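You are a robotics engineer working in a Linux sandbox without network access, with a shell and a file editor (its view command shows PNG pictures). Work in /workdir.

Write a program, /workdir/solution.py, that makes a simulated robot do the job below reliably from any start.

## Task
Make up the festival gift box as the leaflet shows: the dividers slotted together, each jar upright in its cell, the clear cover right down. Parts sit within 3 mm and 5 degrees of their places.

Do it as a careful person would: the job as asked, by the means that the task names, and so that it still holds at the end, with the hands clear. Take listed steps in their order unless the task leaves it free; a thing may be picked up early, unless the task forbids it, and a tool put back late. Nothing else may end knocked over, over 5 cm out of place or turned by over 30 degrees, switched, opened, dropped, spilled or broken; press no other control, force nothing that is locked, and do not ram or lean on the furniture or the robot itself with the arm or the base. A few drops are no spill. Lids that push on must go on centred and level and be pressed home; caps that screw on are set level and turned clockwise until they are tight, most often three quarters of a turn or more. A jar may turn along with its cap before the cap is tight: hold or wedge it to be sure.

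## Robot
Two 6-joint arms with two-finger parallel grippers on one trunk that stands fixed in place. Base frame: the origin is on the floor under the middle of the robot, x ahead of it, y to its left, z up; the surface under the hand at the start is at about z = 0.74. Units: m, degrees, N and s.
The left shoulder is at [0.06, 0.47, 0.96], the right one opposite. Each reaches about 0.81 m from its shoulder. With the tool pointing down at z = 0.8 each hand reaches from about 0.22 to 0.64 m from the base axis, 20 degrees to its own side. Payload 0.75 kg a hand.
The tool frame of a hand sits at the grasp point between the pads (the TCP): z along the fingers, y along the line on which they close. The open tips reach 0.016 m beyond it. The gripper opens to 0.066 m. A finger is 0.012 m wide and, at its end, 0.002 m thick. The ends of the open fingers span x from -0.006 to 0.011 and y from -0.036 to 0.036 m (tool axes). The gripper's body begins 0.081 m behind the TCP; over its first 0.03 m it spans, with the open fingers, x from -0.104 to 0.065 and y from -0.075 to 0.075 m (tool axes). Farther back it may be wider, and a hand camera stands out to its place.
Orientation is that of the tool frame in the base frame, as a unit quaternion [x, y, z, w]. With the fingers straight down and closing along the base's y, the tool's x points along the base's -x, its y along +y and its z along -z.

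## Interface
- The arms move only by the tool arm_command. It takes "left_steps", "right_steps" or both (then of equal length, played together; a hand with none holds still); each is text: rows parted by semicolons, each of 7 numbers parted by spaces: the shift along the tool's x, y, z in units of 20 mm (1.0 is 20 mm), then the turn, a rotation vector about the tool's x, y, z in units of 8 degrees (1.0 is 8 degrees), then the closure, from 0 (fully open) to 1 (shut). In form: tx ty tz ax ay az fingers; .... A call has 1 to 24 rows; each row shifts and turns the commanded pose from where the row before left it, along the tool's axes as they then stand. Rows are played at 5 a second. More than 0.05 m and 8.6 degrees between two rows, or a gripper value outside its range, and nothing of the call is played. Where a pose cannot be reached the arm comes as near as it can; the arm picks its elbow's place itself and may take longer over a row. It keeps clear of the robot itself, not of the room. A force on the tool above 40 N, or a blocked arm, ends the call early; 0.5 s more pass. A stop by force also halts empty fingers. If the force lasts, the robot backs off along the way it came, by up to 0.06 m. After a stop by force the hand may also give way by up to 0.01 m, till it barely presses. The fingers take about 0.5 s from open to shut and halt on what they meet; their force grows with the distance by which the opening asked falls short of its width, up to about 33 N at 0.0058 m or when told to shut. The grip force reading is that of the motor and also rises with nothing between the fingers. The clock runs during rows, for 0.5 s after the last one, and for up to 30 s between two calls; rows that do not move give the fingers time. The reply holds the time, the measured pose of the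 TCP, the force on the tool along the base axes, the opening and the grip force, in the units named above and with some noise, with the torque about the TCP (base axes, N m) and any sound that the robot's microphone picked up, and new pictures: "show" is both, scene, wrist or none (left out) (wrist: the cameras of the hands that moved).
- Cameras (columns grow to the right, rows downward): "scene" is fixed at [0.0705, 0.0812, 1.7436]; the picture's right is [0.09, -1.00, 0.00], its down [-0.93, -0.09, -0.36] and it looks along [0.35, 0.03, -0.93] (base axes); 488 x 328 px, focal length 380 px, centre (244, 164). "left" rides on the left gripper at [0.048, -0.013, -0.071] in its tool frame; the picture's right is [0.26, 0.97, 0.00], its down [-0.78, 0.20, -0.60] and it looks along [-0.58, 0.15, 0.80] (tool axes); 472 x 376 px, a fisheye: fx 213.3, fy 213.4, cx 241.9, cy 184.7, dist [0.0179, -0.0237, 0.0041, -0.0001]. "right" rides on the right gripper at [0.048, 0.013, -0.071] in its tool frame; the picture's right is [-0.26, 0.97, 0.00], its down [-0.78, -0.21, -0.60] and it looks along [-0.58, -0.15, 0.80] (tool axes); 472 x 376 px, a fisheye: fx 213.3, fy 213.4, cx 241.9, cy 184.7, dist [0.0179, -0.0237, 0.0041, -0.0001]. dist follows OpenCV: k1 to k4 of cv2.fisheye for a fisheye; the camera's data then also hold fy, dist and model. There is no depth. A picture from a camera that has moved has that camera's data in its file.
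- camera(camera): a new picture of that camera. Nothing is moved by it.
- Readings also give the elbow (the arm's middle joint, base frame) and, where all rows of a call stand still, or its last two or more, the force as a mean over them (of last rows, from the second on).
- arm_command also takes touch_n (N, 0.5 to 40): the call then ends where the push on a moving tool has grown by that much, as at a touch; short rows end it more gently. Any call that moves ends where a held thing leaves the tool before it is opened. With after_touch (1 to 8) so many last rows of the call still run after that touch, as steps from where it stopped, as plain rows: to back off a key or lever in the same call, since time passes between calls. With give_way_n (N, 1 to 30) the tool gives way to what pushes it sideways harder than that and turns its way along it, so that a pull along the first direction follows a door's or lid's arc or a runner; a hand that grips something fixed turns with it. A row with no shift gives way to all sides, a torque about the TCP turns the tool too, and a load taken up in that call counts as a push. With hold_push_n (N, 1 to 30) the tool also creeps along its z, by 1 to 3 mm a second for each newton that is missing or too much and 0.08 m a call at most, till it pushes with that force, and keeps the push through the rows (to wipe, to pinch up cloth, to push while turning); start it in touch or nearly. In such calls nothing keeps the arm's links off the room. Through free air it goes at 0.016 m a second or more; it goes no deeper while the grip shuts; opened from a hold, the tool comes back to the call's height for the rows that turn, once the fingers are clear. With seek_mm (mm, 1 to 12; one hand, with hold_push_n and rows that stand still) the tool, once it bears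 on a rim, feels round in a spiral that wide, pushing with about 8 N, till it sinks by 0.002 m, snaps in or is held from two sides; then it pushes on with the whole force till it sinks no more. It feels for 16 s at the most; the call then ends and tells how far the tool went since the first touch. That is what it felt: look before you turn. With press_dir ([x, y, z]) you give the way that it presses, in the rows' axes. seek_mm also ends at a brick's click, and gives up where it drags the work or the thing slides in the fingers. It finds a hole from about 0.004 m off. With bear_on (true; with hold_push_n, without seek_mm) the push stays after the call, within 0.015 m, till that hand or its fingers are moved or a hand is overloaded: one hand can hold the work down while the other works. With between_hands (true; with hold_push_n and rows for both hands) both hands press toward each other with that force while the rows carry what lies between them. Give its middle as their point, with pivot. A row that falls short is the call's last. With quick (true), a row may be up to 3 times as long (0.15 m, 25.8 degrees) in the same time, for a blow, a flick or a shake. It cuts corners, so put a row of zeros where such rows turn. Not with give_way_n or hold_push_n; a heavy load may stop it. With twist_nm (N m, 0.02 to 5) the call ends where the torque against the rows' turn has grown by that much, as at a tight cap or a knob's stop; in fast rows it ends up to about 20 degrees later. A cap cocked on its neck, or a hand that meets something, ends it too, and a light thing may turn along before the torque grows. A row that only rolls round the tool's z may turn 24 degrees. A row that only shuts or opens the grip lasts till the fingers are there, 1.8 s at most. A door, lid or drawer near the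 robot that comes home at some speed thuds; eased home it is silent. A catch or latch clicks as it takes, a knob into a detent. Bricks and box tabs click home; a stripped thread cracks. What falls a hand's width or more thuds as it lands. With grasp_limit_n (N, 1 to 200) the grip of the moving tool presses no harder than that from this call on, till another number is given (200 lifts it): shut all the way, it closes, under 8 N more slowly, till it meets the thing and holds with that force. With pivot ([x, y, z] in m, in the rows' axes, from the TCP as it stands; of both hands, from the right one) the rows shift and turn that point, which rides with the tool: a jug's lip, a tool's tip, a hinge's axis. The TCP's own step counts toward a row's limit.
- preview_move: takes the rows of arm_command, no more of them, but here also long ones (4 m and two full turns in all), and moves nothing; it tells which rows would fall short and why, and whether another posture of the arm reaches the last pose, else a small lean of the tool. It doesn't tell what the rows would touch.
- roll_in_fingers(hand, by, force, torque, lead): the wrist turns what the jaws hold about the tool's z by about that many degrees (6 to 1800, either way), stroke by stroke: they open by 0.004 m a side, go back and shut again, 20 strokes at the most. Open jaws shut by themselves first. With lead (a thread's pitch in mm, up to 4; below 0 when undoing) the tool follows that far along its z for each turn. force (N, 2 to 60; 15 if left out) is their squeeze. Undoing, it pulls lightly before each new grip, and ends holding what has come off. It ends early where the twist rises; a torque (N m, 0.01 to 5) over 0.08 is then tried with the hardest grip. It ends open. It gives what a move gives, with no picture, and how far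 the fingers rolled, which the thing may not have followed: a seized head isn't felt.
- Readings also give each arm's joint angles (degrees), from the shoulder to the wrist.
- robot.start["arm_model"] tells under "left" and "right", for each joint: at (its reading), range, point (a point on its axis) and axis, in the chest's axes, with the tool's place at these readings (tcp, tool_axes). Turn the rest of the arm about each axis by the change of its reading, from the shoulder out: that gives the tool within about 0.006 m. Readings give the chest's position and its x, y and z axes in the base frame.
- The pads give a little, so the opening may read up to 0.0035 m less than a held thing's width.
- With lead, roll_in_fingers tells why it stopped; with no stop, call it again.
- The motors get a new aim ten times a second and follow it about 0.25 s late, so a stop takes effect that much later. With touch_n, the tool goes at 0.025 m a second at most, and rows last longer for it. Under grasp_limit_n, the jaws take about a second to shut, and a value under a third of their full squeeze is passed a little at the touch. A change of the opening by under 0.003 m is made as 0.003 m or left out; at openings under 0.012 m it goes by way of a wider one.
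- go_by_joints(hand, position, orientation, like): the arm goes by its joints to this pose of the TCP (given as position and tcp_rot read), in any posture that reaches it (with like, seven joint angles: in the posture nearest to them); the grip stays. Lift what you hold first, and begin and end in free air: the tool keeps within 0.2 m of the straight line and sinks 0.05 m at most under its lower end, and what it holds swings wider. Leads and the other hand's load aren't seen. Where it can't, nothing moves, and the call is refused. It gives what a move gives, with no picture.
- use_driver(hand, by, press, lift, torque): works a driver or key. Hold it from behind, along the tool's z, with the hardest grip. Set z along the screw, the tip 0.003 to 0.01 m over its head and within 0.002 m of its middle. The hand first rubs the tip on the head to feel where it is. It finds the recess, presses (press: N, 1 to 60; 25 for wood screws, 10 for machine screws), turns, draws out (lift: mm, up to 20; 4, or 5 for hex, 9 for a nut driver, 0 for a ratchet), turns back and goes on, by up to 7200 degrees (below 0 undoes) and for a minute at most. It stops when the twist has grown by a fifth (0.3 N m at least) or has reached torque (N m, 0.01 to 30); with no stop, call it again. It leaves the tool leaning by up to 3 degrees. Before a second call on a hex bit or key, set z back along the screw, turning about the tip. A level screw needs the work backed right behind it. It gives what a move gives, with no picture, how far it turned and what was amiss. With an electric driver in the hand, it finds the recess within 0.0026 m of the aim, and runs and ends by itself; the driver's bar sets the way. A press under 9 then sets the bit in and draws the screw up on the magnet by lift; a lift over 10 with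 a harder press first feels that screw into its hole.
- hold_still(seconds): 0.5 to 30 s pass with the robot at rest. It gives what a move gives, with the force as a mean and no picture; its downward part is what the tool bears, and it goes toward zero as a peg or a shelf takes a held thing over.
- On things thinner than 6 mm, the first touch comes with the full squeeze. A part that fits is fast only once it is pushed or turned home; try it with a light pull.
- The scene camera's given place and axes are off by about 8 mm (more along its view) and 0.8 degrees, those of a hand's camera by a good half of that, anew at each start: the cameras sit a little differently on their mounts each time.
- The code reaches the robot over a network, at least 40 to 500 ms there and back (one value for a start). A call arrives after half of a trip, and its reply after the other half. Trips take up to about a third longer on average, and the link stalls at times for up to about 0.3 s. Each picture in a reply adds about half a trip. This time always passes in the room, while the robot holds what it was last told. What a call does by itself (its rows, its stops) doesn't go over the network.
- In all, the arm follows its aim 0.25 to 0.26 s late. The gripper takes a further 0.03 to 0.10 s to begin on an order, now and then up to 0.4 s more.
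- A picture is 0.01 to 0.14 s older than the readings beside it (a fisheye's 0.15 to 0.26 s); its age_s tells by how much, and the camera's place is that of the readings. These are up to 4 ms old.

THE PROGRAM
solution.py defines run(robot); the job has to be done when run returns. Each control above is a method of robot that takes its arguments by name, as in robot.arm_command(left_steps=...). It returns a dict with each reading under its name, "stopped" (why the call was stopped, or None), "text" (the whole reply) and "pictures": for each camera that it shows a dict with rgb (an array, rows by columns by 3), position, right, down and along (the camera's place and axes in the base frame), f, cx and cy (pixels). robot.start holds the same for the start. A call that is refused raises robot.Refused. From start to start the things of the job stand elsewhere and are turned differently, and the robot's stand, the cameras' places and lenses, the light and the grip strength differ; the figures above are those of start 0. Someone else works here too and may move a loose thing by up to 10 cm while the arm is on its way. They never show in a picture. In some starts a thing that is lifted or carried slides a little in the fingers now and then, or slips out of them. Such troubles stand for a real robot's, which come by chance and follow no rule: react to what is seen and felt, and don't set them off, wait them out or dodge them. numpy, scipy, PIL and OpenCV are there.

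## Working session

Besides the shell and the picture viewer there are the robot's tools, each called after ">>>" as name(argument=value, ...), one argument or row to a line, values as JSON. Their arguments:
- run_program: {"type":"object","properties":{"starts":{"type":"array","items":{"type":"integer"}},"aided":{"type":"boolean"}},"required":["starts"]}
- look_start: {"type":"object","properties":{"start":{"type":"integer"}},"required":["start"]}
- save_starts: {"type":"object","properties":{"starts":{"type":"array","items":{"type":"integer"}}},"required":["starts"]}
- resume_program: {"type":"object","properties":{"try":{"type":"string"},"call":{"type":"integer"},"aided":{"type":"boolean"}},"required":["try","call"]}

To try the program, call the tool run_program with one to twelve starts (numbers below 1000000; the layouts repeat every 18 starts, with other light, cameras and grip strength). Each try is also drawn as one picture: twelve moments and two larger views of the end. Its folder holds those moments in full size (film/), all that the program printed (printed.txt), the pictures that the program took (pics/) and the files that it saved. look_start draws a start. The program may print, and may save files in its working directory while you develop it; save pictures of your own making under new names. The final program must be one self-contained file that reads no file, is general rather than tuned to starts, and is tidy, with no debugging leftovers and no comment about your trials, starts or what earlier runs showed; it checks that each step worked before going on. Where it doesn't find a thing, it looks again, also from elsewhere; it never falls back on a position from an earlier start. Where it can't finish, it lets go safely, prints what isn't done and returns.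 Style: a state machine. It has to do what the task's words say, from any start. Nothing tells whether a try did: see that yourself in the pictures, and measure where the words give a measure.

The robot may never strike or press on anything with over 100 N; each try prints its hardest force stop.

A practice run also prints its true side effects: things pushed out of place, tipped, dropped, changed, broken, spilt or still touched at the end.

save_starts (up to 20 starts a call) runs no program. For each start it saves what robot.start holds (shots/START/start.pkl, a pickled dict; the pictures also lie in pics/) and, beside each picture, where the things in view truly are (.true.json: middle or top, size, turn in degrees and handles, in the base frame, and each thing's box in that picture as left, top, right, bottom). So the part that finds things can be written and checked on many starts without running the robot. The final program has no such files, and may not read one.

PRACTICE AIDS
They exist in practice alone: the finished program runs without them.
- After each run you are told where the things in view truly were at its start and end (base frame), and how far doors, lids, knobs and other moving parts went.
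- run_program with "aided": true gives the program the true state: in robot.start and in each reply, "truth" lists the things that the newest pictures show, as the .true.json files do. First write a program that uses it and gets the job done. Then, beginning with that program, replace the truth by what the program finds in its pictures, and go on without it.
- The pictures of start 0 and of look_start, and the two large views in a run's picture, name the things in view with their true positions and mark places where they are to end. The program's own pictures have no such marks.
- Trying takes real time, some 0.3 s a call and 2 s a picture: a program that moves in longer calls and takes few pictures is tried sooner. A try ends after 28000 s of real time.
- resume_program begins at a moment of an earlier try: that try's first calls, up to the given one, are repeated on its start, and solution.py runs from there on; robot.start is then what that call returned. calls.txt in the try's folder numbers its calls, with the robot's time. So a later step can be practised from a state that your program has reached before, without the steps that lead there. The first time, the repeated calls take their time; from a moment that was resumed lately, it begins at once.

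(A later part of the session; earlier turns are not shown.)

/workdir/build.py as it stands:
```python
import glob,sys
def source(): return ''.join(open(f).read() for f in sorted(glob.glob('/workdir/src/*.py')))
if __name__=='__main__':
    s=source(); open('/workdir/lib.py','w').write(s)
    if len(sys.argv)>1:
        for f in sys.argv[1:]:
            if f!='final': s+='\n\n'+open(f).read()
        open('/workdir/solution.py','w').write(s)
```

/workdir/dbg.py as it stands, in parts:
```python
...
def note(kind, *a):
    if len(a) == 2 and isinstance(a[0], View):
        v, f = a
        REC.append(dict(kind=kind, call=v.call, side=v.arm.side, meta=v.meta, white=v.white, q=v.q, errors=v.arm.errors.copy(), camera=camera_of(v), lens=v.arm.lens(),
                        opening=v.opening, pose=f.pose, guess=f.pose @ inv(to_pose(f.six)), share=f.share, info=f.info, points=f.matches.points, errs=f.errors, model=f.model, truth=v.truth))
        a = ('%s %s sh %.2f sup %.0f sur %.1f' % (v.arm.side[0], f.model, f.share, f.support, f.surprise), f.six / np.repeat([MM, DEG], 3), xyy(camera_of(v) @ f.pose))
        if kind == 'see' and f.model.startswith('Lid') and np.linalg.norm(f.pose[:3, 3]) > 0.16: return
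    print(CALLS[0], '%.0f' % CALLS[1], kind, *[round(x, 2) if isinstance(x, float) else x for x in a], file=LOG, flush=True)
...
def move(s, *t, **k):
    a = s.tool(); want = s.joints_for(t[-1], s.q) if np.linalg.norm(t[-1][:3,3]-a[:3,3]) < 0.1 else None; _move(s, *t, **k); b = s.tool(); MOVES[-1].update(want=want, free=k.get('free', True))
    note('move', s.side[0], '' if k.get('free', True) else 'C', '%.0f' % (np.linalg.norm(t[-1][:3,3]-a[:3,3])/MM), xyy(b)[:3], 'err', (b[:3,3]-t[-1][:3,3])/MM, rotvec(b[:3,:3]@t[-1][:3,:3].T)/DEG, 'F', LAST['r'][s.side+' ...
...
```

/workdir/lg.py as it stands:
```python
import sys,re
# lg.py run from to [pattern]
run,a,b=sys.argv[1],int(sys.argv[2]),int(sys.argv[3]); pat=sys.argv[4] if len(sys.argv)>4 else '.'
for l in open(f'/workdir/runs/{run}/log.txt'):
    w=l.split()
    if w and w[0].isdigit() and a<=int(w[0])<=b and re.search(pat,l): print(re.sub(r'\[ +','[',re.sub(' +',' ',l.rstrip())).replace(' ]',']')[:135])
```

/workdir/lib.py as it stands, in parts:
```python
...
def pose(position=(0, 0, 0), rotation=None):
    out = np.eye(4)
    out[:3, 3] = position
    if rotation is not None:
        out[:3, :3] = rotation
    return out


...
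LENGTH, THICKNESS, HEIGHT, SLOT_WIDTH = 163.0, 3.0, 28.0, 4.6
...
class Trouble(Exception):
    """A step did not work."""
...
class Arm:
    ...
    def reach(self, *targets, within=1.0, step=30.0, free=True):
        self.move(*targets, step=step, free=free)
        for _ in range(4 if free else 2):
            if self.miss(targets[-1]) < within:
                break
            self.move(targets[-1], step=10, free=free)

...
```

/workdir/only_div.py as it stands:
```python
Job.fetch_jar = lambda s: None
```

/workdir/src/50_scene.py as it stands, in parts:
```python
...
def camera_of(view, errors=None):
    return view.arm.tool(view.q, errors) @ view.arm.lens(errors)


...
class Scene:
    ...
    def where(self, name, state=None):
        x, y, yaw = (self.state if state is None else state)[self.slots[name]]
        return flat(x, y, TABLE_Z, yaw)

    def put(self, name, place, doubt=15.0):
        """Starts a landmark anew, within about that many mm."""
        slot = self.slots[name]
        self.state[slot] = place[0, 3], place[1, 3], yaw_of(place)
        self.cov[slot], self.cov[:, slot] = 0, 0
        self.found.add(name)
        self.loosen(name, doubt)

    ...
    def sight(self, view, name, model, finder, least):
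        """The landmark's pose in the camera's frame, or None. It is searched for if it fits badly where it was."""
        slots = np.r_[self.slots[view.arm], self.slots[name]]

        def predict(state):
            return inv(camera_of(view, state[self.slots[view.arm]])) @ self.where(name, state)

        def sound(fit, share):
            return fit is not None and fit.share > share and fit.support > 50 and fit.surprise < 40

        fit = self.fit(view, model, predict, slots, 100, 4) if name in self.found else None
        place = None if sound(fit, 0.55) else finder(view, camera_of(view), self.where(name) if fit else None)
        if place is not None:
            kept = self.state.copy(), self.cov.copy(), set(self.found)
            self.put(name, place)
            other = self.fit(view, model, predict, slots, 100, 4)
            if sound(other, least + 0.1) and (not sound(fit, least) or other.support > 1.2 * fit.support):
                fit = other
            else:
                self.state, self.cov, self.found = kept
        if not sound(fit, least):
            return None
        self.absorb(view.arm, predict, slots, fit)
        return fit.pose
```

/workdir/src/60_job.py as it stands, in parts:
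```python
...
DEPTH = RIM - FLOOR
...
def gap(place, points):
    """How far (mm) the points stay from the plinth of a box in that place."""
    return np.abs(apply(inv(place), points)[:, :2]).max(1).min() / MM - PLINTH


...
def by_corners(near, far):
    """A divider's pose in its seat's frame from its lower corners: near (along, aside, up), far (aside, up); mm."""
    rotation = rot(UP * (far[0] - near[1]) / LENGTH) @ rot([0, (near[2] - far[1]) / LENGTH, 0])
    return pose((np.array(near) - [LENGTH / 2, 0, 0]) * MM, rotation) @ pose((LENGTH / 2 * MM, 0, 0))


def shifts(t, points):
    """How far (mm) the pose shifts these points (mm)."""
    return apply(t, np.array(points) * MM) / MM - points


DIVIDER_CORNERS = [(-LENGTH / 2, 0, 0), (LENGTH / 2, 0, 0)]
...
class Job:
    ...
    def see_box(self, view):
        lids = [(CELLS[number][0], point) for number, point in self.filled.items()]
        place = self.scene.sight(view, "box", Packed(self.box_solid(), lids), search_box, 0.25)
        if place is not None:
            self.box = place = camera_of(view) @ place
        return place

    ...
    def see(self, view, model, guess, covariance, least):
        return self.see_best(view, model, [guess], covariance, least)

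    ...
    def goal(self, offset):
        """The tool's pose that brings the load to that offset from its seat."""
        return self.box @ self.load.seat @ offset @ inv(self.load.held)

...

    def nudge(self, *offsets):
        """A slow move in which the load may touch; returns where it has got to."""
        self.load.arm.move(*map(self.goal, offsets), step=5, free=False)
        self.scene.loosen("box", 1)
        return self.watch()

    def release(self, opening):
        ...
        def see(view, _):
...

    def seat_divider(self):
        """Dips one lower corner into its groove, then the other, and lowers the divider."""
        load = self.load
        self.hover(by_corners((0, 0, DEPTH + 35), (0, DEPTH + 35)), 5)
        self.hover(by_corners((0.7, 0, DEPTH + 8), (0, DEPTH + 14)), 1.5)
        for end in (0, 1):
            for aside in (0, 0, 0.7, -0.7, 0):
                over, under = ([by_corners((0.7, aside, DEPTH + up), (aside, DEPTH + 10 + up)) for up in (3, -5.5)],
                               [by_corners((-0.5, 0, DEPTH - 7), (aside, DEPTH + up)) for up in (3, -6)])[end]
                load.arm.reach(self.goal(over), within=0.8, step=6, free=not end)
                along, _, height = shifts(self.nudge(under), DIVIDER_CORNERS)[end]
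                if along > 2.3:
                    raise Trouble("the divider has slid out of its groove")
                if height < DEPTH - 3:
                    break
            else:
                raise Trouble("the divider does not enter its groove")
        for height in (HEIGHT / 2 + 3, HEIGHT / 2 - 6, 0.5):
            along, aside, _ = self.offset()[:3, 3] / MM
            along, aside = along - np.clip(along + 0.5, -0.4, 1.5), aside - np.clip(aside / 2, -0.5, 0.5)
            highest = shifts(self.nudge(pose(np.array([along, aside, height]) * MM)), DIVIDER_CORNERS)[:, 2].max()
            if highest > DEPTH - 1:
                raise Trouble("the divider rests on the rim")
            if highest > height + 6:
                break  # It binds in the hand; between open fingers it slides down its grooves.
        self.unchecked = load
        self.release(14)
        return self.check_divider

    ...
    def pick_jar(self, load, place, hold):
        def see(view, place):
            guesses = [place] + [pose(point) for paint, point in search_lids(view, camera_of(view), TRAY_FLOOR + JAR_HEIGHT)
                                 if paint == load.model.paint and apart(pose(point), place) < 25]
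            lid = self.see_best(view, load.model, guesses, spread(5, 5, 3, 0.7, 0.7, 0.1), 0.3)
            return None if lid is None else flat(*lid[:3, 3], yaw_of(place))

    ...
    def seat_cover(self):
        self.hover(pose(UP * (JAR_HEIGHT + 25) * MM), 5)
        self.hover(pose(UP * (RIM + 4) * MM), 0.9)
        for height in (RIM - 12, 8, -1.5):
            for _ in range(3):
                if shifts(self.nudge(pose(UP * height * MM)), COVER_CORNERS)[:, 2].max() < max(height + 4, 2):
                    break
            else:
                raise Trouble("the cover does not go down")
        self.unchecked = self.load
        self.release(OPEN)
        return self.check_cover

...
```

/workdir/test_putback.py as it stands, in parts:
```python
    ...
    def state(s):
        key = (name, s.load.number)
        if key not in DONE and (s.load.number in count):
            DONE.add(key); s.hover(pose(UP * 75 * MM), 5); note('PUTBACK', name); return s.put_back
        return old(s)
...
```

```bash
cd /workdir && cat > d3.py <<'E'
import re,glob,sys,numpy as np
# per dip attempt: corners after each nudge
for f in sorted(glob.glob('runs/%s/log.txt'%sys.argv[1])):
    st=None; last=None
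    print(f)
    for l in open(f):
        w=l.split()
        if len(w)<3: continue
        if w[2]=='state': st=w[3]
        if w[2] in('TROUBLE','divider'): print('   ',l.strip()[:80])
        if st!='seat_divider': continue
        if w[2]=='move':
            A=re.findall(r'\[([^\]]*)\]',l); last=(' C ' in l, np.array(A[1].split(),float),np.array(A[2].split(),float))
        if w[2]=='offset' and last:
            A=re.findall(r'\[([^\]]*)\]',l); o=np.array(A[0].split(),float); h=np.array(A[1].split(),float)
            p,y=np.radians(o[4]),np.radians(o[5])
            if o[2]<50: print(w[0],'C' if last[0] else ' ','along %5.1f near(%5.1f %5.1f) far(%5.1f %5.1f) roll %5.1f'%(o[0],o[1]-81.5*y,o[2]+81.5*p,o[1]+81.5*y,o[2]-81.5*p,o[3]),'armerr',last[1].round(1),last[2].round(1),'held',h.round(1))
E
python3 d3.py 019_start15 | cut -c1-150; grep -n "^LENGTH\|^GROOVE\|^WALL\|RIM\b.*=\|^THICK" src/30_things.py; sed -n 1,75p src/30_things.py
```

```text
runs/019_start15/log.txt
    31 86 divider right 16.0
48   along  -1.8 near(  0.0  41.2) far( -0.0  44.7) roll  -0.3 armerr [-1.1 -0.4  1.5] [-0.   0.1  0.2] held [-36.2  -0.2  46.3]
54 C along  -1.3 near( -0.3  20.6) far( -2.4  30.3) roll  -0.6 armerr [-0.7 -2.2 -4. ] [-0.5  0.1 -0.1] held [-35.5  -0.6  46. ]
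60 C along   0.2 near( -0.5  25.6) far(  2.0  28.4) roll   0.0 armerr [0.2 1.6 2.5] [ 0.2 -0.3  0.5] held [-36.2  -0.8  45.6]
66 C along  -1.3 near( -0.4  23.7) far(  0.7  27.1) roll   0.1 armerr [-0.6  1.1  1.7] [ 0.1 -0.   0.2] held [-36.1  -1.   45.2]
72 C along   0.6 near(  0.5  26.0) far(  1.3  27.7) roll  -0.0 armerr [0.5 1.2 3.5] [ 0.  -0.2  0.2] held [-36.6  -1.3  45.6]
78 C along   0.4 near( -0.0  26.1) far(  0.0  27.7) roll   0.1 armerr [0.2 0.5 3.1] [ 0.1 -0.2  0.3] held [-37.   -1.6  45.8]
84 C along  -0.1 near( -0.5  23.5) far(  1.4  27.2) roll   0.3 armerr [0.  1.5 0.8] [ 0.2 -0.5  0.1] held [-37.5  -1.7  45.6]
    84 181 TROUBLE the divider does not enter its groove
92   along   0.4 near( -1.8  35.9) far( -1.4  41.0) roll  -0.4 armerr [ 0.2 -1.2 -2.1] [-0.3  0.1  0.2] held [-38.4  -1.9  45.4]
97 C along  -0.9 near( -1.1  20.6) far( -0.9  29.9) roll  -0.4 armerr [-0.1 -1.1 -3.1] [-0.4  0.1  0. ] held [-37.1  -1.9  45.7]
103 C along   1.0 near( -0.6  24.5) far( -0.0  26.4) roll  -0.1 armerr [0.7 0.5 0.8] [-0.  -0.2  0.1] held [-37.8  -2.1  45.3]
106 C along  -0.2 near( -0.6  16.7) far( -0.6  23.8) roll   0.2 armerr [0.7 1.6 1. ] [ 0.3 -0.1 -0.2] held [-39.   -2.2  43. ]
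    109 219 divider right 3.0
126   along   1.6 near( -0.6  39.2) far( -1.2  44.1) roll  -0.1 armerr [ 1.2 -0.4  0.8] [-0.2 -0.2 -0.1] held [-44.4  -0.6  37.2]
134 C along   0.2 near(  0.3  23.9) far( -0.6  32.2) roll   0.1 armerr [-0.9 -0.3 -0.9] [ 0.   0.2 -0.1] held [-44.9  -0.7  37.3]
138 C along   0.1 near(  0.7  26.3) far(  0.9  29.0) roll   0.5 armerr [0.8 2.3 3.5] [ 0.4  0.  -0.2] held [-45.1  -0.7  36.7]
142 C along  -0.7 near(  0.8  25.5) far(  2.1  30.0) roll   0.4 armerr [-0.3  2.   3.1] [ 0.3 -0.2  0.2] held [-45.7  -0.8  35.8]
146 C along   0.1 near(  1.0  25.8) far(  2.5  29.8) roll   0.4 armerr [0.5 1.9 3.3] [ 0.3 -0.1  0.1] held [-46.2  -0.9  35.2]
150 C along  -0.5 near(  0.6  25.2) far( -0.1  27.9) roll   0.4 armerr [0.8 1.5 2.7] [ 0.3 -0.2  0.1] held [-46.5  -1.   34.8]
154 C along   0.8 near(  1.3  26.0) far(  2.1  29.7) roll   0.4 armerr [1.  1.5 3.2] [ 0.4 -0.3  0.2] held [-46.7  -0.9  34.1]
    154 294 TROUBLE the divider does not enter its groove
162   along   0.6 near(  1.4  39.9) far(  1.5  46.8) roll   0.1 armerr [0.2 1.2 1.4] [ 0.1 -0.2 -0. ] held [-47.   -1.   34.7]
167 C along   1.6 near(  0.4  24.7) far( -0.3  33.4) roll  -0.1 armerr [ 1.1  0.3 -0.1] [-0.2  0.  -0.2] held [-46.6  -0.9  34.8]
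172 C along   0.5 near(  0.7  25.3) far(  0.9  28.5) roll   0.2 armerr [1.6 1.4 2.2] [ 0.1 -0.2  0. ] held [-46.9  -0.8  34. ]
178 C along   2.3 near(  1.2  25.9) far(  1.3  29.2) roll   0.2 armerr [2.4 1.4 3.5] [ 0.2 -0.6  0. ] held [-47.1  -0.9  33.6]
    178 331 TROUBLE the divider has slid out of its groove
186   along   0.4 near(  0.8  38.6) far(  1.3  44.3) roll   0.1 armerr [ 0.3  0.5 -0. ] [ 0.1 -0.1  0.1] held [-47.3  -0.9  34.2]
194 C along   0.9 near(  0.7  26.5) far( -0.1  36.2) roll  -0.1 armerr [ 0.4 -0.   2.1] [-0.2 -0.  -0. ] held [-47.1  -0.9  34.1]
198 C along   1.2 near(  1.0  27.7) far(  2.5  29.7) roll   0.1 armerr [1.5 1.9 4.8] [ 0.2 -0.3  0.3] held [-47.1  -0.9  34. ]
204 C along   0.1 near(  0.9  26.4) far(  2.5  29.8) roll   0.4 armerr [1.2 2.4 3.8] [ 0.4 -0.4  0.2] held [-46.4  -0.8  33.6]
208 C along   1.2 near(  0.8  27.9) far(  2.9  30.0) roll   0.4 armerr [1.1 1.5 4.9] [ 0.4 -0.5  0.3] held [-46.8  -0.7  33.5]
214 C along  -0.2 near(  0.0  24.6) far( -0.0  28.6) roll   0.1 armerr [0.2 1.1 2. ] [ 0.2 -0.2  0.1] held [-47.   -0.8  32.7]
218 C along   0.5 near(  0.5  28.8) far(  1.9  30.3) roll   0.5 armerr [0.6 2.  6. ] [ 0.4 -0.2  0.1] held [-47.4  -0.8  33. ]
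    218 394 TROUBLE the divider does not enter its groove
225   along  -1.0 near( -0.3  38.1) far( -0.4  42.4) roll  -0.1 armerr [-1.  -0.3 -0.9] [-0. -0. -0.] held [-47.6  -1.   33.7]
230 C along   0.0 near( -0.0  26.6) far( -0.6  36.3) roll   0.1 armerr [-0.2 -0.4  2.2] [ 0.1 -0.1 -0.1] held [-47.3  -1.   33.5]
234 C along   0.6 near(  0.9  28.0) far(  2.8  30.5) roll   0.3 armerr [1.  2.4 4.5] [ 0.3 -0.2  0.2] held [-47.6  -0.8  32.7]
239 C along   0.3 near(  0.6  26.4) far(  2.7  29.1) roll   0.3 armerr [1.1 1.9 4.2] [ 0.3 -0.4  0.3] held [-47.2  -0.7  32.9]
245 C along   0.6 near(  0.8  27.2) far(  3.0  28.9) roll   0.3 armerr [0.7 1.8 4.4] [ 0.3 -0.3  0.4] held [-47.3  -0.8  33.1]
251 C along   1.2 near(  0.3  27.3) far(  1.0  29.8) roll   0.1 armerr [1.3 2.  4. ] [ 0.2 -0.2  0.2] held [-47.6  -0.9  32.3]
257 C along   1.9 near(  0.1  26.5) far(  1.8  28.3) roll   0.2 armerr [1.8 1.2 4.4] [ 0.2 -0.2  0.4] held [-47.9  -0.9  32.9]
    257 456 TROUBLE the divider does not enter its groove
    282 515 divider right 3.0
    285 526 TROUBLE a thing is not where it was
    289 535 divider right 3.0
    291 541 TROUBLE a thing is not where it was
    295 550 divider right 3.0
313   along   0.9 near(  0.4  39.3) far( -0.0  45.7) roll   0.6 armerr [0.4 0.1 3.4] [ 0.4 -0.1 -0. ] held [-48.6  -1.1  34.7]
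318 C along  -0.6 near(  0.5  23.1) far( -1.1  32.6) roll  -0.1 armerr [-1.2 -1.7 -1.7] [-0.3  0.4 -0.1] held [-49.1  -1.2  34.2]
323 C along   0.5 near(  1.2  25.2) far(  0.7  27.6) roll   0.3 armerr [0.6 1.2 2.7] [ 0.2 -0.1 -0.1] held [-49.3  -1.2  34. ]
328 C along  -0.1 near(  0.4  26.9) far( -0.2  28.7) roll   0.1 armerr [0.6 0.4 3.5] [-0.1 -0.2 -0. ] held [-49.1  -1.2  33.5]
334 C along   0.4 near(  1.0  26.0) far(  2.8  29.2) roll   0.2 armerr [0.6 1.6 3.5] [ 0.  -0.2  0.2] held [-49.5  -1.1  33.2]
340 C along  -0.4 near(  1.1  24.3) far(  0.0  25.6) roll   0.2 armerr [-0.1 -0.   1.5] [ 0.1 -0.1  0.1] held [-49.4  -1.   33. ]
343 C along  -0.6 near(  0.4  19.3) far( -0.4  20.8) roll   0.2 armerr [0.2 0.6 2.8] [ 0.1 -0.2 -0.2] held [-49.7  -1.   33.1]
346 C along   0.3 near(  0.3   9.6) far( -0.5  10.9) roll   0.1 armerr [0.6 0.7 1.3] [ 0.  -0.1 -0.2] held [-50.2  -0.9  32. ]
349 C along  -0.4 near(  0.6   1.8) far( -0.4   2.0) roll   0.1 armerr [0.6 1.1 1.8] [ 0.  -0.  -0.2] held [-50.2  -0.9  32.2]
    352 647 divider right 3.0
368   along   1.0 near( -0.8  36.5) far( -1.0  43.1) roll  -0.2 armerr [ 1.  -0.2 -0.6] [ 0.  -0.1 -0.1] held [-45.7  -1.   38.4]
374 C along  -1.0 near( -0.3  24.2) far(  0.7  32.4) roll   0.1 armerr [-1.2 -0.7  0.7] [-0.2  0.1 -0.1] held [-44.5  -0.9  39.6]
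379 C along   0.7 near( -0.6  24.8) far( -0.4  27.0) roll  -0.2 armerr [-0.8  0.2  1.7] [-0.2 -0.  -0.1] held [-45.7  -1.   38.6]
382 C along  -0.0 near( -0.7  18.0) far( -0.6  22.6) roll  -0.0 armerr [-0.4  0.6  0.9] [-0.1  0.  -0.2] held [-46.1  -1.1  36.5]
385 C along   0.4 near( -1.0   6.9) far( -1.5   8.6) roll  -1.2 armerr [-0.4  0.9  0.8] [-0.2  0.  -0.2] held [-46.2  -2.   37.3]
388 C along   0.9 near( -1.3   0.7) far( -1.3   1.3) roll  -0.2 armerr [-0.3  0.6  0.7] [-0.   0.1 -0. ] held [-46.8  -2.2  37.5]
    391 712 divider right 8.0
407   along   2.3 near(  1.2  38.1) far(  1.1  44.7) roll  -0.0 armerr [-0.6  0.  -0.3] [0.1 0.2 0. ] held [-43.6  -0.9  40.1]
412 C along   1.9 near(  0.2  22.1) far(  0.9  34.0) roll   1.1 armerr [-0.5  0.2 -2.4] [-0.2  0.3 -0.2] held [-44.5  -0.4  39.2]
418 C along   0.5 near( -0.7  20.0) far(  0.6  18.7) roll  -1.0 armerr [-0.9  0.2 -1.5] [-0.4  0.1  0. ] held [-42.6  -0.9  41.2]
421 C along   0.5 near( -1.1  14.1) far(  0.1  16.0) roll  -1.1 armerr [-0.6 -0.1 -0.8] [-0.1  0.1  0.1] held [-43.1  -1.6  42.3]
424 C along   0.3 near( -1.1   4.9) far( -0.3   6.2) roll  -0.5 armerr [-0.8  0.3 -2. ] [-0.2  0.3 -0.2] held [-42.4  -2.1  42.5]
427 C along   0.2 near( -1.2  -0.2) far(  0.1   0.1) roll   0.2 armerr [-0.6 -0.4 -0.4] [-0.2  0.1  0.1] held [-42.6  -2.1  42.4]
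    544 998 TROUBLE a thing is not where it was
6:WALL_IN, GROOVE_END, WALL_OUT, RIM, FLOOR = 78.4, 82.3, 85.7, 35.0, 5.0
7:GROOVE_AT, GROOVE_WIDTH = 26.62, 4.1
65:LENGTH, THICKNESS, HEIGHT, SLOT_WIDTH = 163.0, 3.0, 28.0, 4.6


# ---------------------------------------------------------------- the things (mm)

PLINTH, PLINTH_TOP = 94.0, 4.0
WALL_IN, GROOVE_END, WALL_OUT, RIM, FLOOR = 78.4, 82.3, 85.7, 35.0, 5.0
GROOVE_AT, GROOVE_WIDTH = 26.62, 4.1


def quarter_turns(blocks):
    out = []
    for k in range(4):
        turn = rot(UP * k * 90 * DEG).round()
        out += [(turn @ low, turn @ high, paint) for low, high, paint in blocks]
    return out


def box_blocks():
    a, b = GROOVE_AT - GROOVE_WIDTH / 2, GROOVE_AT + GROOVE_WIDTH / 2
    side = [((GROOVE_END, -WALL_OUT, PLINTH_TOP), (WALL_OUT, WALL_OUT, RIM), "red")]
    side += [((WALL_IN, y0, FLOOR), (GROOVE_END, y1, RIM - 0.3), "red")
             for y0, y1 in ((-GROOVE_END, -b), (-a, a), (b, WALL_IN))]
    return quarter_turns(side) + [((-PLINTH, -PLINTH, 0), (PLINTH, PLINTH, PLINTH_TOP), "red"),
                                  ((-GROOVE_END, -GROOVE_END, 1), (GROOVE_END, GROOVE_END, FLOOR), "red")]


def search_box(view, camera, before=None):
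    """The box's rough pose, turned by quarters to be nearest to the one before."""
    def shape(x, y):
        r = np.maximum(np.abs(x), np.abs(y))
        return 1.0 * ((r > 74) & (r < 88)) - 1.0 * ((r > 93) & (r < 108))

    score, place = search(footprint(view, camera, view.mask("red"), (2, RIM)), shape, 150, np.arange(-45, 45, 3) * DEG)
    if score < 0.3:
        return None
    yaw = 0.0 if before is None else yaw_of(before)
    return flat(*place[:3, 3], yaw + wrap(yaw_of(place) - yaw, 90 * DEG))


class Fingers:
    """The outlines of the two fingertips in the tool's frame."""

    OUTLINE = np.array([(14.7, 12.6, -13.6), (8.4, 0.3, 16.4), (-1.4, -0.1, 15.5), (-11.6, 2.6, -14.5)])

    def __init__(self, opening):
        points, tangents = [], []
        for side in (1, -1):
            corners = (self.OUTLINE + [0, opening / 2, 0]) * [1, side, 1] * MM
            for a, b, count in zip(corners, corners[1:], (14, 6, 14)):
                points += list(np.linspace(a, b, count + 2)[1:-1])
                tangents += [unit(b - a) * side] * count
        self.points, self.tangents = np.array(points), np.array(tangents)

    def match(self, view, t, reach):
        def suits(sides):
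            before, behind = sides(view.open)
            return ramp(behind - before, 0.2, 0.7)

        at, normals = view.across(apply(t, self.points), self.tangents @ t[:3, :3].T)
        matches = Matches(view, self.points, at, normals, find_steps(view, at, normals, reach, suits, clear=False))
        matches.expected = len(at)
        return matches


LENGTH, THICKNESS, HEIGHT, SLOT_WIDTH = 163.0, 3.0, 28.0, 4.6
BOARD_HALF, BOARD_TOP, RAIL_TOP = np.array([170.0, 100.0]), 10.0, 19.0
RACK = (-150.0, -115.0, -80.0, -45.0)


def divider_blocks(slots_up):
    """A divider lies along its x; its origin is the middle of its lower edge."""
    a, b, t = GROOVE_AT - SLOT_WIDTH / 2, GROOVE_AT + SLOT_WIDTH / 2, THICKNESS / 2
    whole, cut = ((0, HEIGHT / 2), (HEIGHT / 2, HEIGHT))[::1 if slots_up else -1]
    spans = [(-LENGTH / 2, LENGTH / 2, whole), (-LENGTH / 2, -b, cut), (-a, a, cut), (b, LENGTH / 2, cut)]
    return [((x0, -t, z0), (x1, t, z1), "card") for x0, x1, (z0, z1) in spans]
```

```bash
cd /workdir && python3 lg.py 019_start23 294 312 'move|STOP|grip|state|TROUBLE|DROP' | cut -c1-120; echo; python3 lg.py 019_start23 374 384 'move|STOP|grip|state|TROUBLE|DROP'| cut -c1-120; echo; python3 lg.py 019_start6 552 560 'move|STOP|grip|state|TROUBLE|DROP'| cut -c1-120;  python3 lg.py 019_start6 440 456 'move|STOP|grip|state|TROUBLE|DROP|measure'| cut -c1-130; python3 - <<'E'
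import pickle,numpy as np
for run,calls in (('019_start23',(300,379)),('019_start6',(558,))):
    L=open(f'/workdir/runs/{run}/calls.txt').read().split('\n')
    for c in calls: print([l[:200] for l in L if l.startswith(f'{c} ')])
E
```

```text
294 489 move l 47 [448.3 224.1 820.5] err [-2.11 0.52 -1.31] [-0.14 0.4 -0.04] F [-0.7, 0.5, -0.7]
296 492 move l 26 [449.8 223.3 793.5] err [-0.45 -0.55 -0.76] [0.1 -0.05 0.41] F [1.6, 0.3, -1.0]
298 494 grip 43.5
299 496 move l C 15 [447.8 223.1 805.7] err [-1.25 0.51 -2.81] [0.36 0.36 0.02] F [0.0, 0.2, -1.9]
299 496 state seat_jar
300 499 STOP stopped in row 6 (left hand): the held thing left the tool; the commanded pose is now the measured one t: 4
300 499 TROUBLE the left arm was stopped: stopped in row 6 (left hand): the held thing left the tool; the commanded pose
300 499 state recover
302 502 move l C 9 [443.5 222.8 872.3] err [-2.12 0.35 -2.72] [-0.08 0.15 0.08] F [5.0, -3.1, -0.3]
303 504 move l 58 [421.6 249.8 914.] err [-3.26 -1.21 -5.21] [-0.28 0.28 -0.01] F [1.9, -0.8, -1.8]
304 504 DROPPED
305 509 move l 23 [412.3 231.4 923.9] err [0.58 1.16 4.65] [0.12 -0.22 0.29] F [-0.3, 0.0, 0.2]
307 516 move l 45 [448.5 259.4 919.7] err [0.19 1.04 0.48] [-0.17 0.04 -0.05] F [0.6, 0.6, -0.3]
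308 516 state pull_box
308 516 state next_part
308 516 state fetch_jar
309 521 move l 70 [442.6 217.4 864.2] err [-0.5 -0.84 1.38] [0.01 -0.17 -0.3] F [-4.0, 2.6, -1.4]
311 523 move l 42 [443.9 218.1 821.4] err [0.8 -1.37 -0.34] [-0.2 -0.21 -0.12] F [1.0, -1.8, 0.5]

375 629 move l 27 [521.7 288.4 795.4] err [-0.23 0.16 1.56] [-0.14 -0.42 -0.05] F [-1.5, 0.9, -0.7]
377 631 grip 43.5
378 633 move l C 15 [520.4 288.3 807.2] err [-1.79 0.21 -3.42] [0.03 0.47 -0.03] F [1.0, 0.2, -1.6]
378 633 state seat_jar
379 635 STOP stopped in row 6 (left hand): the held thing left the tool; the commanded pose is now the measured one t: 6
379 635 TROUBLE the left arm was stopped: stopped in row 6 (left hand): the held thing left the tool; the commanded pose
379 635 state recover
381 638 move l C 5 [521.5 290.7 873.2] err [1.18 1.42 -3.03] [0.5 -0.31 0.13] F [4.6, -1.0, -0.7]
382 641 move l 59 [492.9 313.4 917.2] err [0.43 1.22 -2.04] [0.61 -0.09 0.] F [2.6, -1.1, -1.8]
383 641 DROPPED
384 646 move l 26 [484.9 288.9 923.5] err [1.41 -0.52 4.25] [-0.49 -0.49 0.17] F [-0.7, 1.0, -0.8]

552 1007 move r 55 [510.5 -242.1 852.8] err [0.16 1.07 0.05] [0.21 0.06 0.17] F [-2.5, -2.1, -1.6]
554 1010 move r 27 [510.3 -242.8 826.5] err [0.68 0.28 0.92] [0.05 -0.3 0.4] F [0.5, -1.0, 0.7]
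556 1011 grip 38.8
557 1014 move r C 40 [509. -242.6 863.3] err [-0.94 -0.04 -3.31] [-0.03 0.5 0.09] F [-1.0, 0.0, -2.8]
557 1014 state seat_cover
558 1018 STOP stopped in row 13 (right hand): the held thing left the tool; the commanded pose is now the measured one t
558 1018 TROUBLE the right arm was stopped: stopped in row 13 (right hand): the held thing left the tool; the commanded 
558 1018 state recover
560 1021 move r C 5 [420.9 -72.2 906.4] err [0.85 -1.31 1.66] [-0.44 -0.45 0.11] F [1.8, 2.2, 0.3]
440 807 move r 54 [415.8 -9.9 821.5] err [0.31 -0.2 -0.01] [-0.36 -0.48 -0.] F [6.6, 7.6, 0.0]
442 810 move r 27 [413.7 -8.7 793.] err [-1.68 0.76 -1.65] [-0.17 0.21 0.2] F [-3.9, -4.5, -1.7]
443 812 move r 2 [414.9 -9.3 793.6] err [-0.48 0.17 -1.14] [-0.06 0.26 0.06] F [-2.6, -3.2, -1.3]
445 814 grip 43.4
446 815 move r C 3 [415.1 -8.2 798.3] err [0.01 0.9 1.41] [0.3 -0.12 0.11] F [6.0, 8.8, -0.8]
447 815 measure r Packed: sh 0.07 sup 21 sur 1.2 [0.07 0.78 0.62 -0.03 0.01 0.47] [354.6 37.8 740.6 0.6]
447 815 TROUBLE the box is not where it was
447 815 state recover
448 820 move r C 77 [415.3 -7.1 876.8] err [0.18 1.13 1.84] [0.24 0.13 -0.] F [4.1, 5.2, -0.2]
448 820 state seat_jar
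449 821 move r 19 [408.7 -13.7 860.4] err [-1.34 0.14 0.53] [0.23 0.12 -0.] F [-2.5, -3.1, -1.0]
450 821 measure r Packed: sh 0.13 sup 72 sur 3.2 [0.55 1.56 1.77 0.18 -0.02 -0.26] [355.1 38.6 741.8 -0.1]
450 821 TROUBLE the box is not where it was
450 821 state recover
451 824 move r C 15 [409.1 -13.4 875.5] err [0.36 0.29 0.54] [0.05 -0.1 0.05] F [5.3, 8.2, 0.6]
451 824 state seat_jar
452 825 move r 16 [410.5 -14.6 856.1] err [0.45 -0.78 -3.8] [-0.08 -0.02 -0.02] F [7.5, 9.5, -0.5]
453 825 measure r Packed: sh 0.48 sup 263 sur 10.4 [1.78 4.55 -0.78 -0.51 -0.18 0.63] [356.3 41.6 739.2 0.8]
454 828 move r 28 [414. -8.1 835.3] err [1.06 0.67 5.79] [0.52 -0.18 0.06] F [-6.2, -7.9, -1.5]
455 830 move r 6 [413.1 -8.9 829.] err [0.14 -0.14 -0.52] [-0.08 0.06 0.05] F [4.1, 5.5, -0.9]
456 830 measure r Packed: sh 0.44 sup 208 sur 2.3 [0.6 1.51 0.64 -0.26 -0.08 0.17] [357.6 41.5 740.6 0.7]
['300 498.6 s arm_command']
['379 635.2 s arm_command']
['558 1017.9 s arm_command']
```

```bash
cd /workdir && cat ov.py; python3 lg.py 019_start6 425 446 'state|measure|placed|see ' | cut -c1-130; python3 ov.py 019_start6 2 1.3 - 441 447 450 453
```

```text
from dv import *
import sys
# ov.py run cols scale crop calls...
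run=sys.argv[1]; R=rec(run); sc=float(sys.argv[3]); ims=[]
x0,y0,x1,y1=[int(int(x)*sc) for x in sys.argv[4].split(',')] if sys.argv[4]!='-' else (0,0,9999,9999)
for c in sys.argv[5:]: ims.append(show_rec(run,[r for r in R if r['call']==int(c)],sc)[y0:y1,x0:x1])
mont(ims,'v/a.png',int(sys.argv[2]),1,sys.argv[5:])
429 781 measure l Packed: sh 0.48 sup 141 sur 0.1 [0.13 -0.13 0.37 -0.05 0.01 -0.02] [355.3 37. 740.4 0.1]
429 781 see l Lid:blue sh 0.80 sup 66 sur 0.0 [0.05 0. -0. -0.01 0.13 0.] [408.3 -17.7 797.7 -44.8]
432 786 measure l Packed: sh 0.48 sup 141 sur 1.2 [1.35 -1.1 0.06 -0.14 -0.11 -0.01] [356.6 36. 740.1 0.1]
432 786 see l Lid:blue sh 0.81 sup 68 sur 0.0 [0.03 -0. 0.01 0. 0.11 0.] [410.2 -18. 798.2 -44.9]
435 791 measure l Packed: sh 0.60 sup 200 sur 1.2 [-2.01 0.82 -0.1 0.04 -0.01 0.03] [354.2 37.2 739.9 0.1]
435 791 see l Lid:blue sh 0.70 sup 65 sur 3.6 [-0.39 -3.21 -0.43 0.22 0.07 -0.] [409.6 -18.6 796.5 45.1]
435 791 placed [1.99 -2.54 -0.43] True
435 791 state next_part
435 791 state centre_jar
439 804 see r Lid:blue sh 0.71 sup 68 sur 2.4 [7.16 2.27 -1.03 0. 0.1 -0.] [413.3 -12. 795.5 45.1]
439 804 see r Lid:blue sh 0.70 sup 67 sur 0.2 [0.84 -1.95 -0.61 -0.05 0.03 -0.] [413.3 -11.9 795.4 -0.]
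441 807 see r Lid:blue sh 0.67 sup 64 sur 0.2 [0.07 0.26 1.17 -0.05 0.09 -0.] [413.2 -11.7 796.6 45.1]
441 807 see r Lid:blue sh 0.66 sup 63 sur 0.3 [-1.8 -1.71 0.56 -0.1 0.02 0.] [413.2 -11.7 796.6 -0.]
444 812 see r Lid:blue sh 0.72 sup 65 sur 0.1 [0. 0.13 0.38 -0.05 0.17 -0.] [413.1 -11.6 796.9 45.1]
444 812 see r Lid:blue sh 0.72 sup 65 sur 0.6 [3.11 0.88 0.95 -0.15 0.09 -0.] [413.1 -11.6 796.9 -0.]
```

View /workdir/v/a.png

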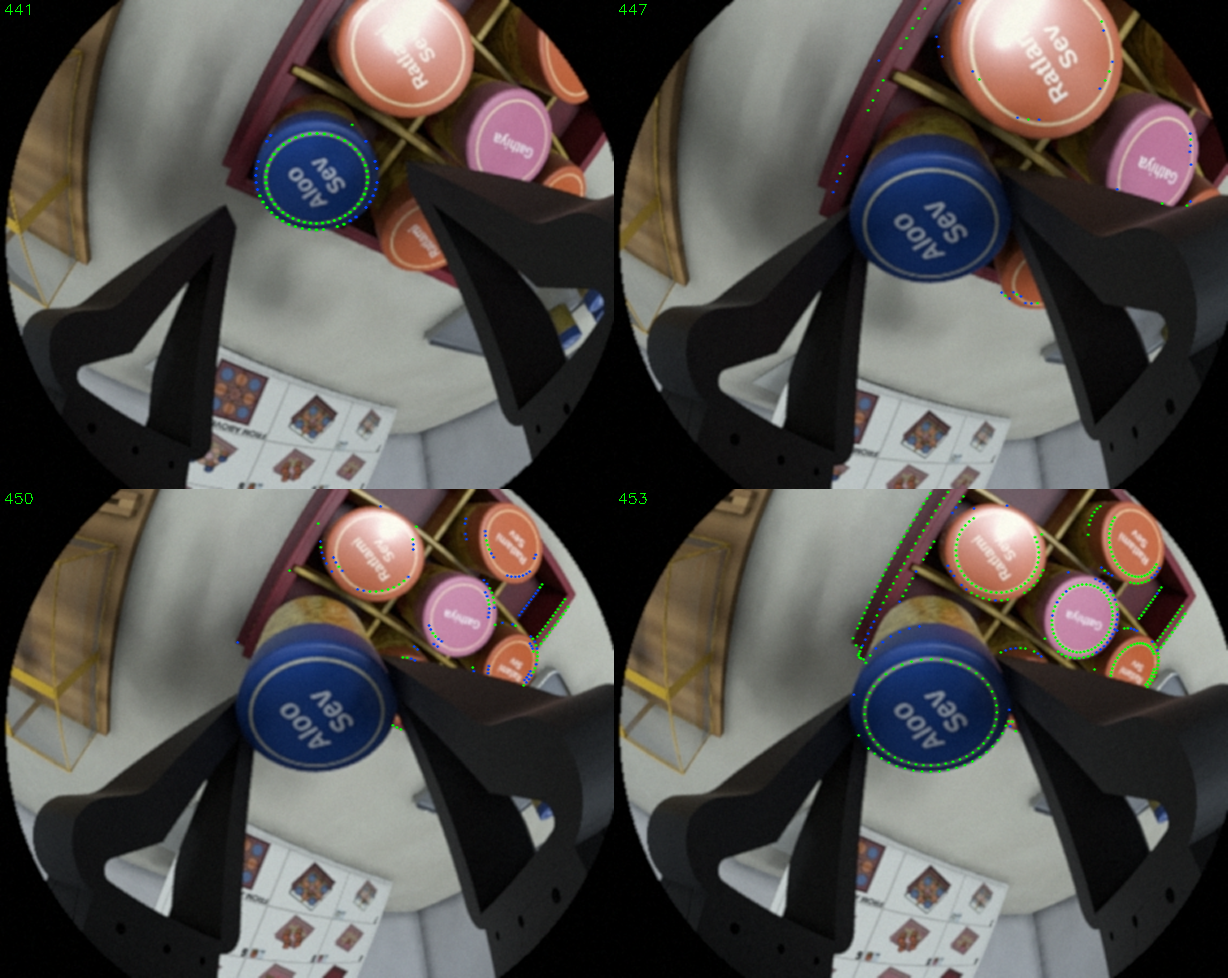

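```bash
cd /workdir && python3 - <<'E'
import re
p='src/60_job.py'; s=open(p).read()
old=s[s.index("        for end in (0, 1):\n            for aside in (0, 0, 0.7"):s.index("        for height in (HEIGHT / 2 + 3")]
new='''        for end in (0, 1):
            self.dip(end)
'''
s=s.replace(old,new)
s=s.replace('''    def seat_divider(self):
''','''    def dip(self, end):
        """Brings the near (0) or far (1) lower corner of the divider into its groove."""
        def tilted(up, aside=0.0, back=0.0):
            if end == 0:
                return by_corners((0.7, aside, DEPTH + up), (aside, DEPTH + 10 + up))
            return by_corners((-0.5 - back, 0, DEPTH - 7), (aside, DEPTH + up))

        for aside in (0, 0, 0.7, -0.7, 0):
            self.load.arm.reach(self.goal(tilted(3, aside)), within=0.8, step=6, free=end == 0)
            along, aside, height = shifts(self.nudge(tilted(-6, aside)), DIVIDER_CORNERS)[end]
            note("dip", end, along, aside, height)
            if end == 1 and height > DEPTH - 4 and along < 2.3:  # Slide it over the rim till it finds the groove.
                sweep = [tilted(-6, -np.sign(aside) * mm, 1) for mm in (2.5, -1.5, 0)]
                along, aside, height = shifts(self.nudge(*sweep, step=2), DIVIDER_CORNERS)[end]
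                note("slide", end, along, aside, height)
            if along > 2.3:
                raise Trouble("the divider has slid out of its groove")
            if height < DEPTH - 3:
                return
        raise Trouble("the divider does not enter its groove")

    def seat_divider(self):
''')
s=s.replace('''    def nudge(self, *offsets):''','''    def nudge(self, *offsets, step=5):''').replace("self.load.arm.move(*map(self.goal, offsets), step=5, free=False)","self.load.arm.move(*map(self.goal, offsets), step=step, free=False)")
s=s.replace('''        """Dips one lower corner into its groove, then the other, and lowers the divider."""
        load = self.load
''','''        """Dips one lower corner into its groove, then the other, and lowers the divider."""
''').replace('''        self.unchecked = load
        self.release(14)''','''        self.unchecked = self.load
        self.release(14)''')
s=s.replace('''        def see(view, place):
            guesses = [place] + [pose(point)''','''        def see(view, place):
            if gap(self.box, place[None, :3, 3]) < 0:
                self.see_box(view)
            guesses = [place] + [pose(point)''')
open(p,'w').write(s)
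p='src/50_scene.py'; s=open(p).read()
old=s[s.index("        place = None if sound(fit, 0.55)"):s.index("        if not sound(fit, least):\n            return None")]
new='''        before = self.where(name) if fit else None
        for place in [] if sound(fit, 0.55) else [finder(view, camera_of(view), before), before]:
            if place is None or (place is before and sound(fit, least)):
                continue
            kept = self.state.copy(), self.cov.copy(), set(self.found)
            self.put(name, place, 5 if place is before else 15)
            other = self.fit(view, model, predict, slots, 100, 4)
            if sound(other, least + 0.1) and (not sound(fit, least) or other.support > 1.2 * fit.support):
                fit = other
            else:
                self.state, self.cov, self.found = kept
'''
s=s.replace(old,new); open(p,'w').write(s)
E
sed -n '/def dip/,/return self.check_divider/p' src/60_job.py; python3 build.py dbg.py only_div.py
```

```text
    def dip(self, end):
        """Brings the near (0) or far (1) lower corner of the divider into its groove."""
        def tilted(up, aside=0.0, back=0.0):
            if end == 0:
                return by_corners((0.7, aside, DEPTH + up), (aside, DEPTH + 10 + up))
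            return by_corners((-0.5 - back, 0, DEPTH - 7), (aside, DEPTH + up))

        for aside in (0, 0, 0.7, -0.7, 0):
            self.load.arm.reach(self.goal(tilted(3, aside)), within=0.8, step=6, free=end == 0)
            along, aside, height = shifts(self.nudge(tilted(-6, aside)), DIVIDER_CORNERS)[end]
            note("dip", end, along, aside, height)
            if end == 1 and height > DEPTH - 4 and along < 2.3:  # Slide it over the rim till it finds the groove.
                sweep = [tilted(-6, -np.sign(aside) * mm, 1) for mm in (2.5, -1.5, 0)]
                along, aside, height = shifts(self.nudge(*sweep, step=2), DIVIDER_CORNERS)[end]
                note("slide", end, along, aside, height)
            if along > 2.3:
                raise Trouble("the divider has slid out of its groove")
            if height < DEPTH - 3:
                return
        raise Trouble("the divider does not enter its groove")

    def seat_divider(self):
        """Dips one lower corner into its groove, then the other, and lowers the divider."""
        self.hover(by_corners((0, 0, DEPTH + 35), (0, DEPTH + 35)), 5)
        self.hover(by_corners((0.7, 0, DEPTH + 8), (0, DEPTH + 14)), 1.5)
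        for end in (0, 1):
            self.dip(end)
        for height in (HEIGHT / 2 + 3, HEIGHT / 2 - 6, 0.5):
            along, aside, _ = self.offset()[:3, 3] / MM
            along, aside = along - np.clip(along + 0.5, -0.4, 1.5), aside - np.clip(aside / 2, -0.5, 0.5)
            highest = shifts(self.nudge(pose(np.array([along, aside, height]) * MM)), DIVIDER_CORNERS)[:, 2].max()
            if highest > DEPTH - 1:
                raise Trouble("the divider rests on the rim")
            if highest > height + 6:
                break  # It binds in the hand; between open fingers it slides down its grooves.
        self.unchecked = self.load
        self.release(14)
        return self.check_divider
```

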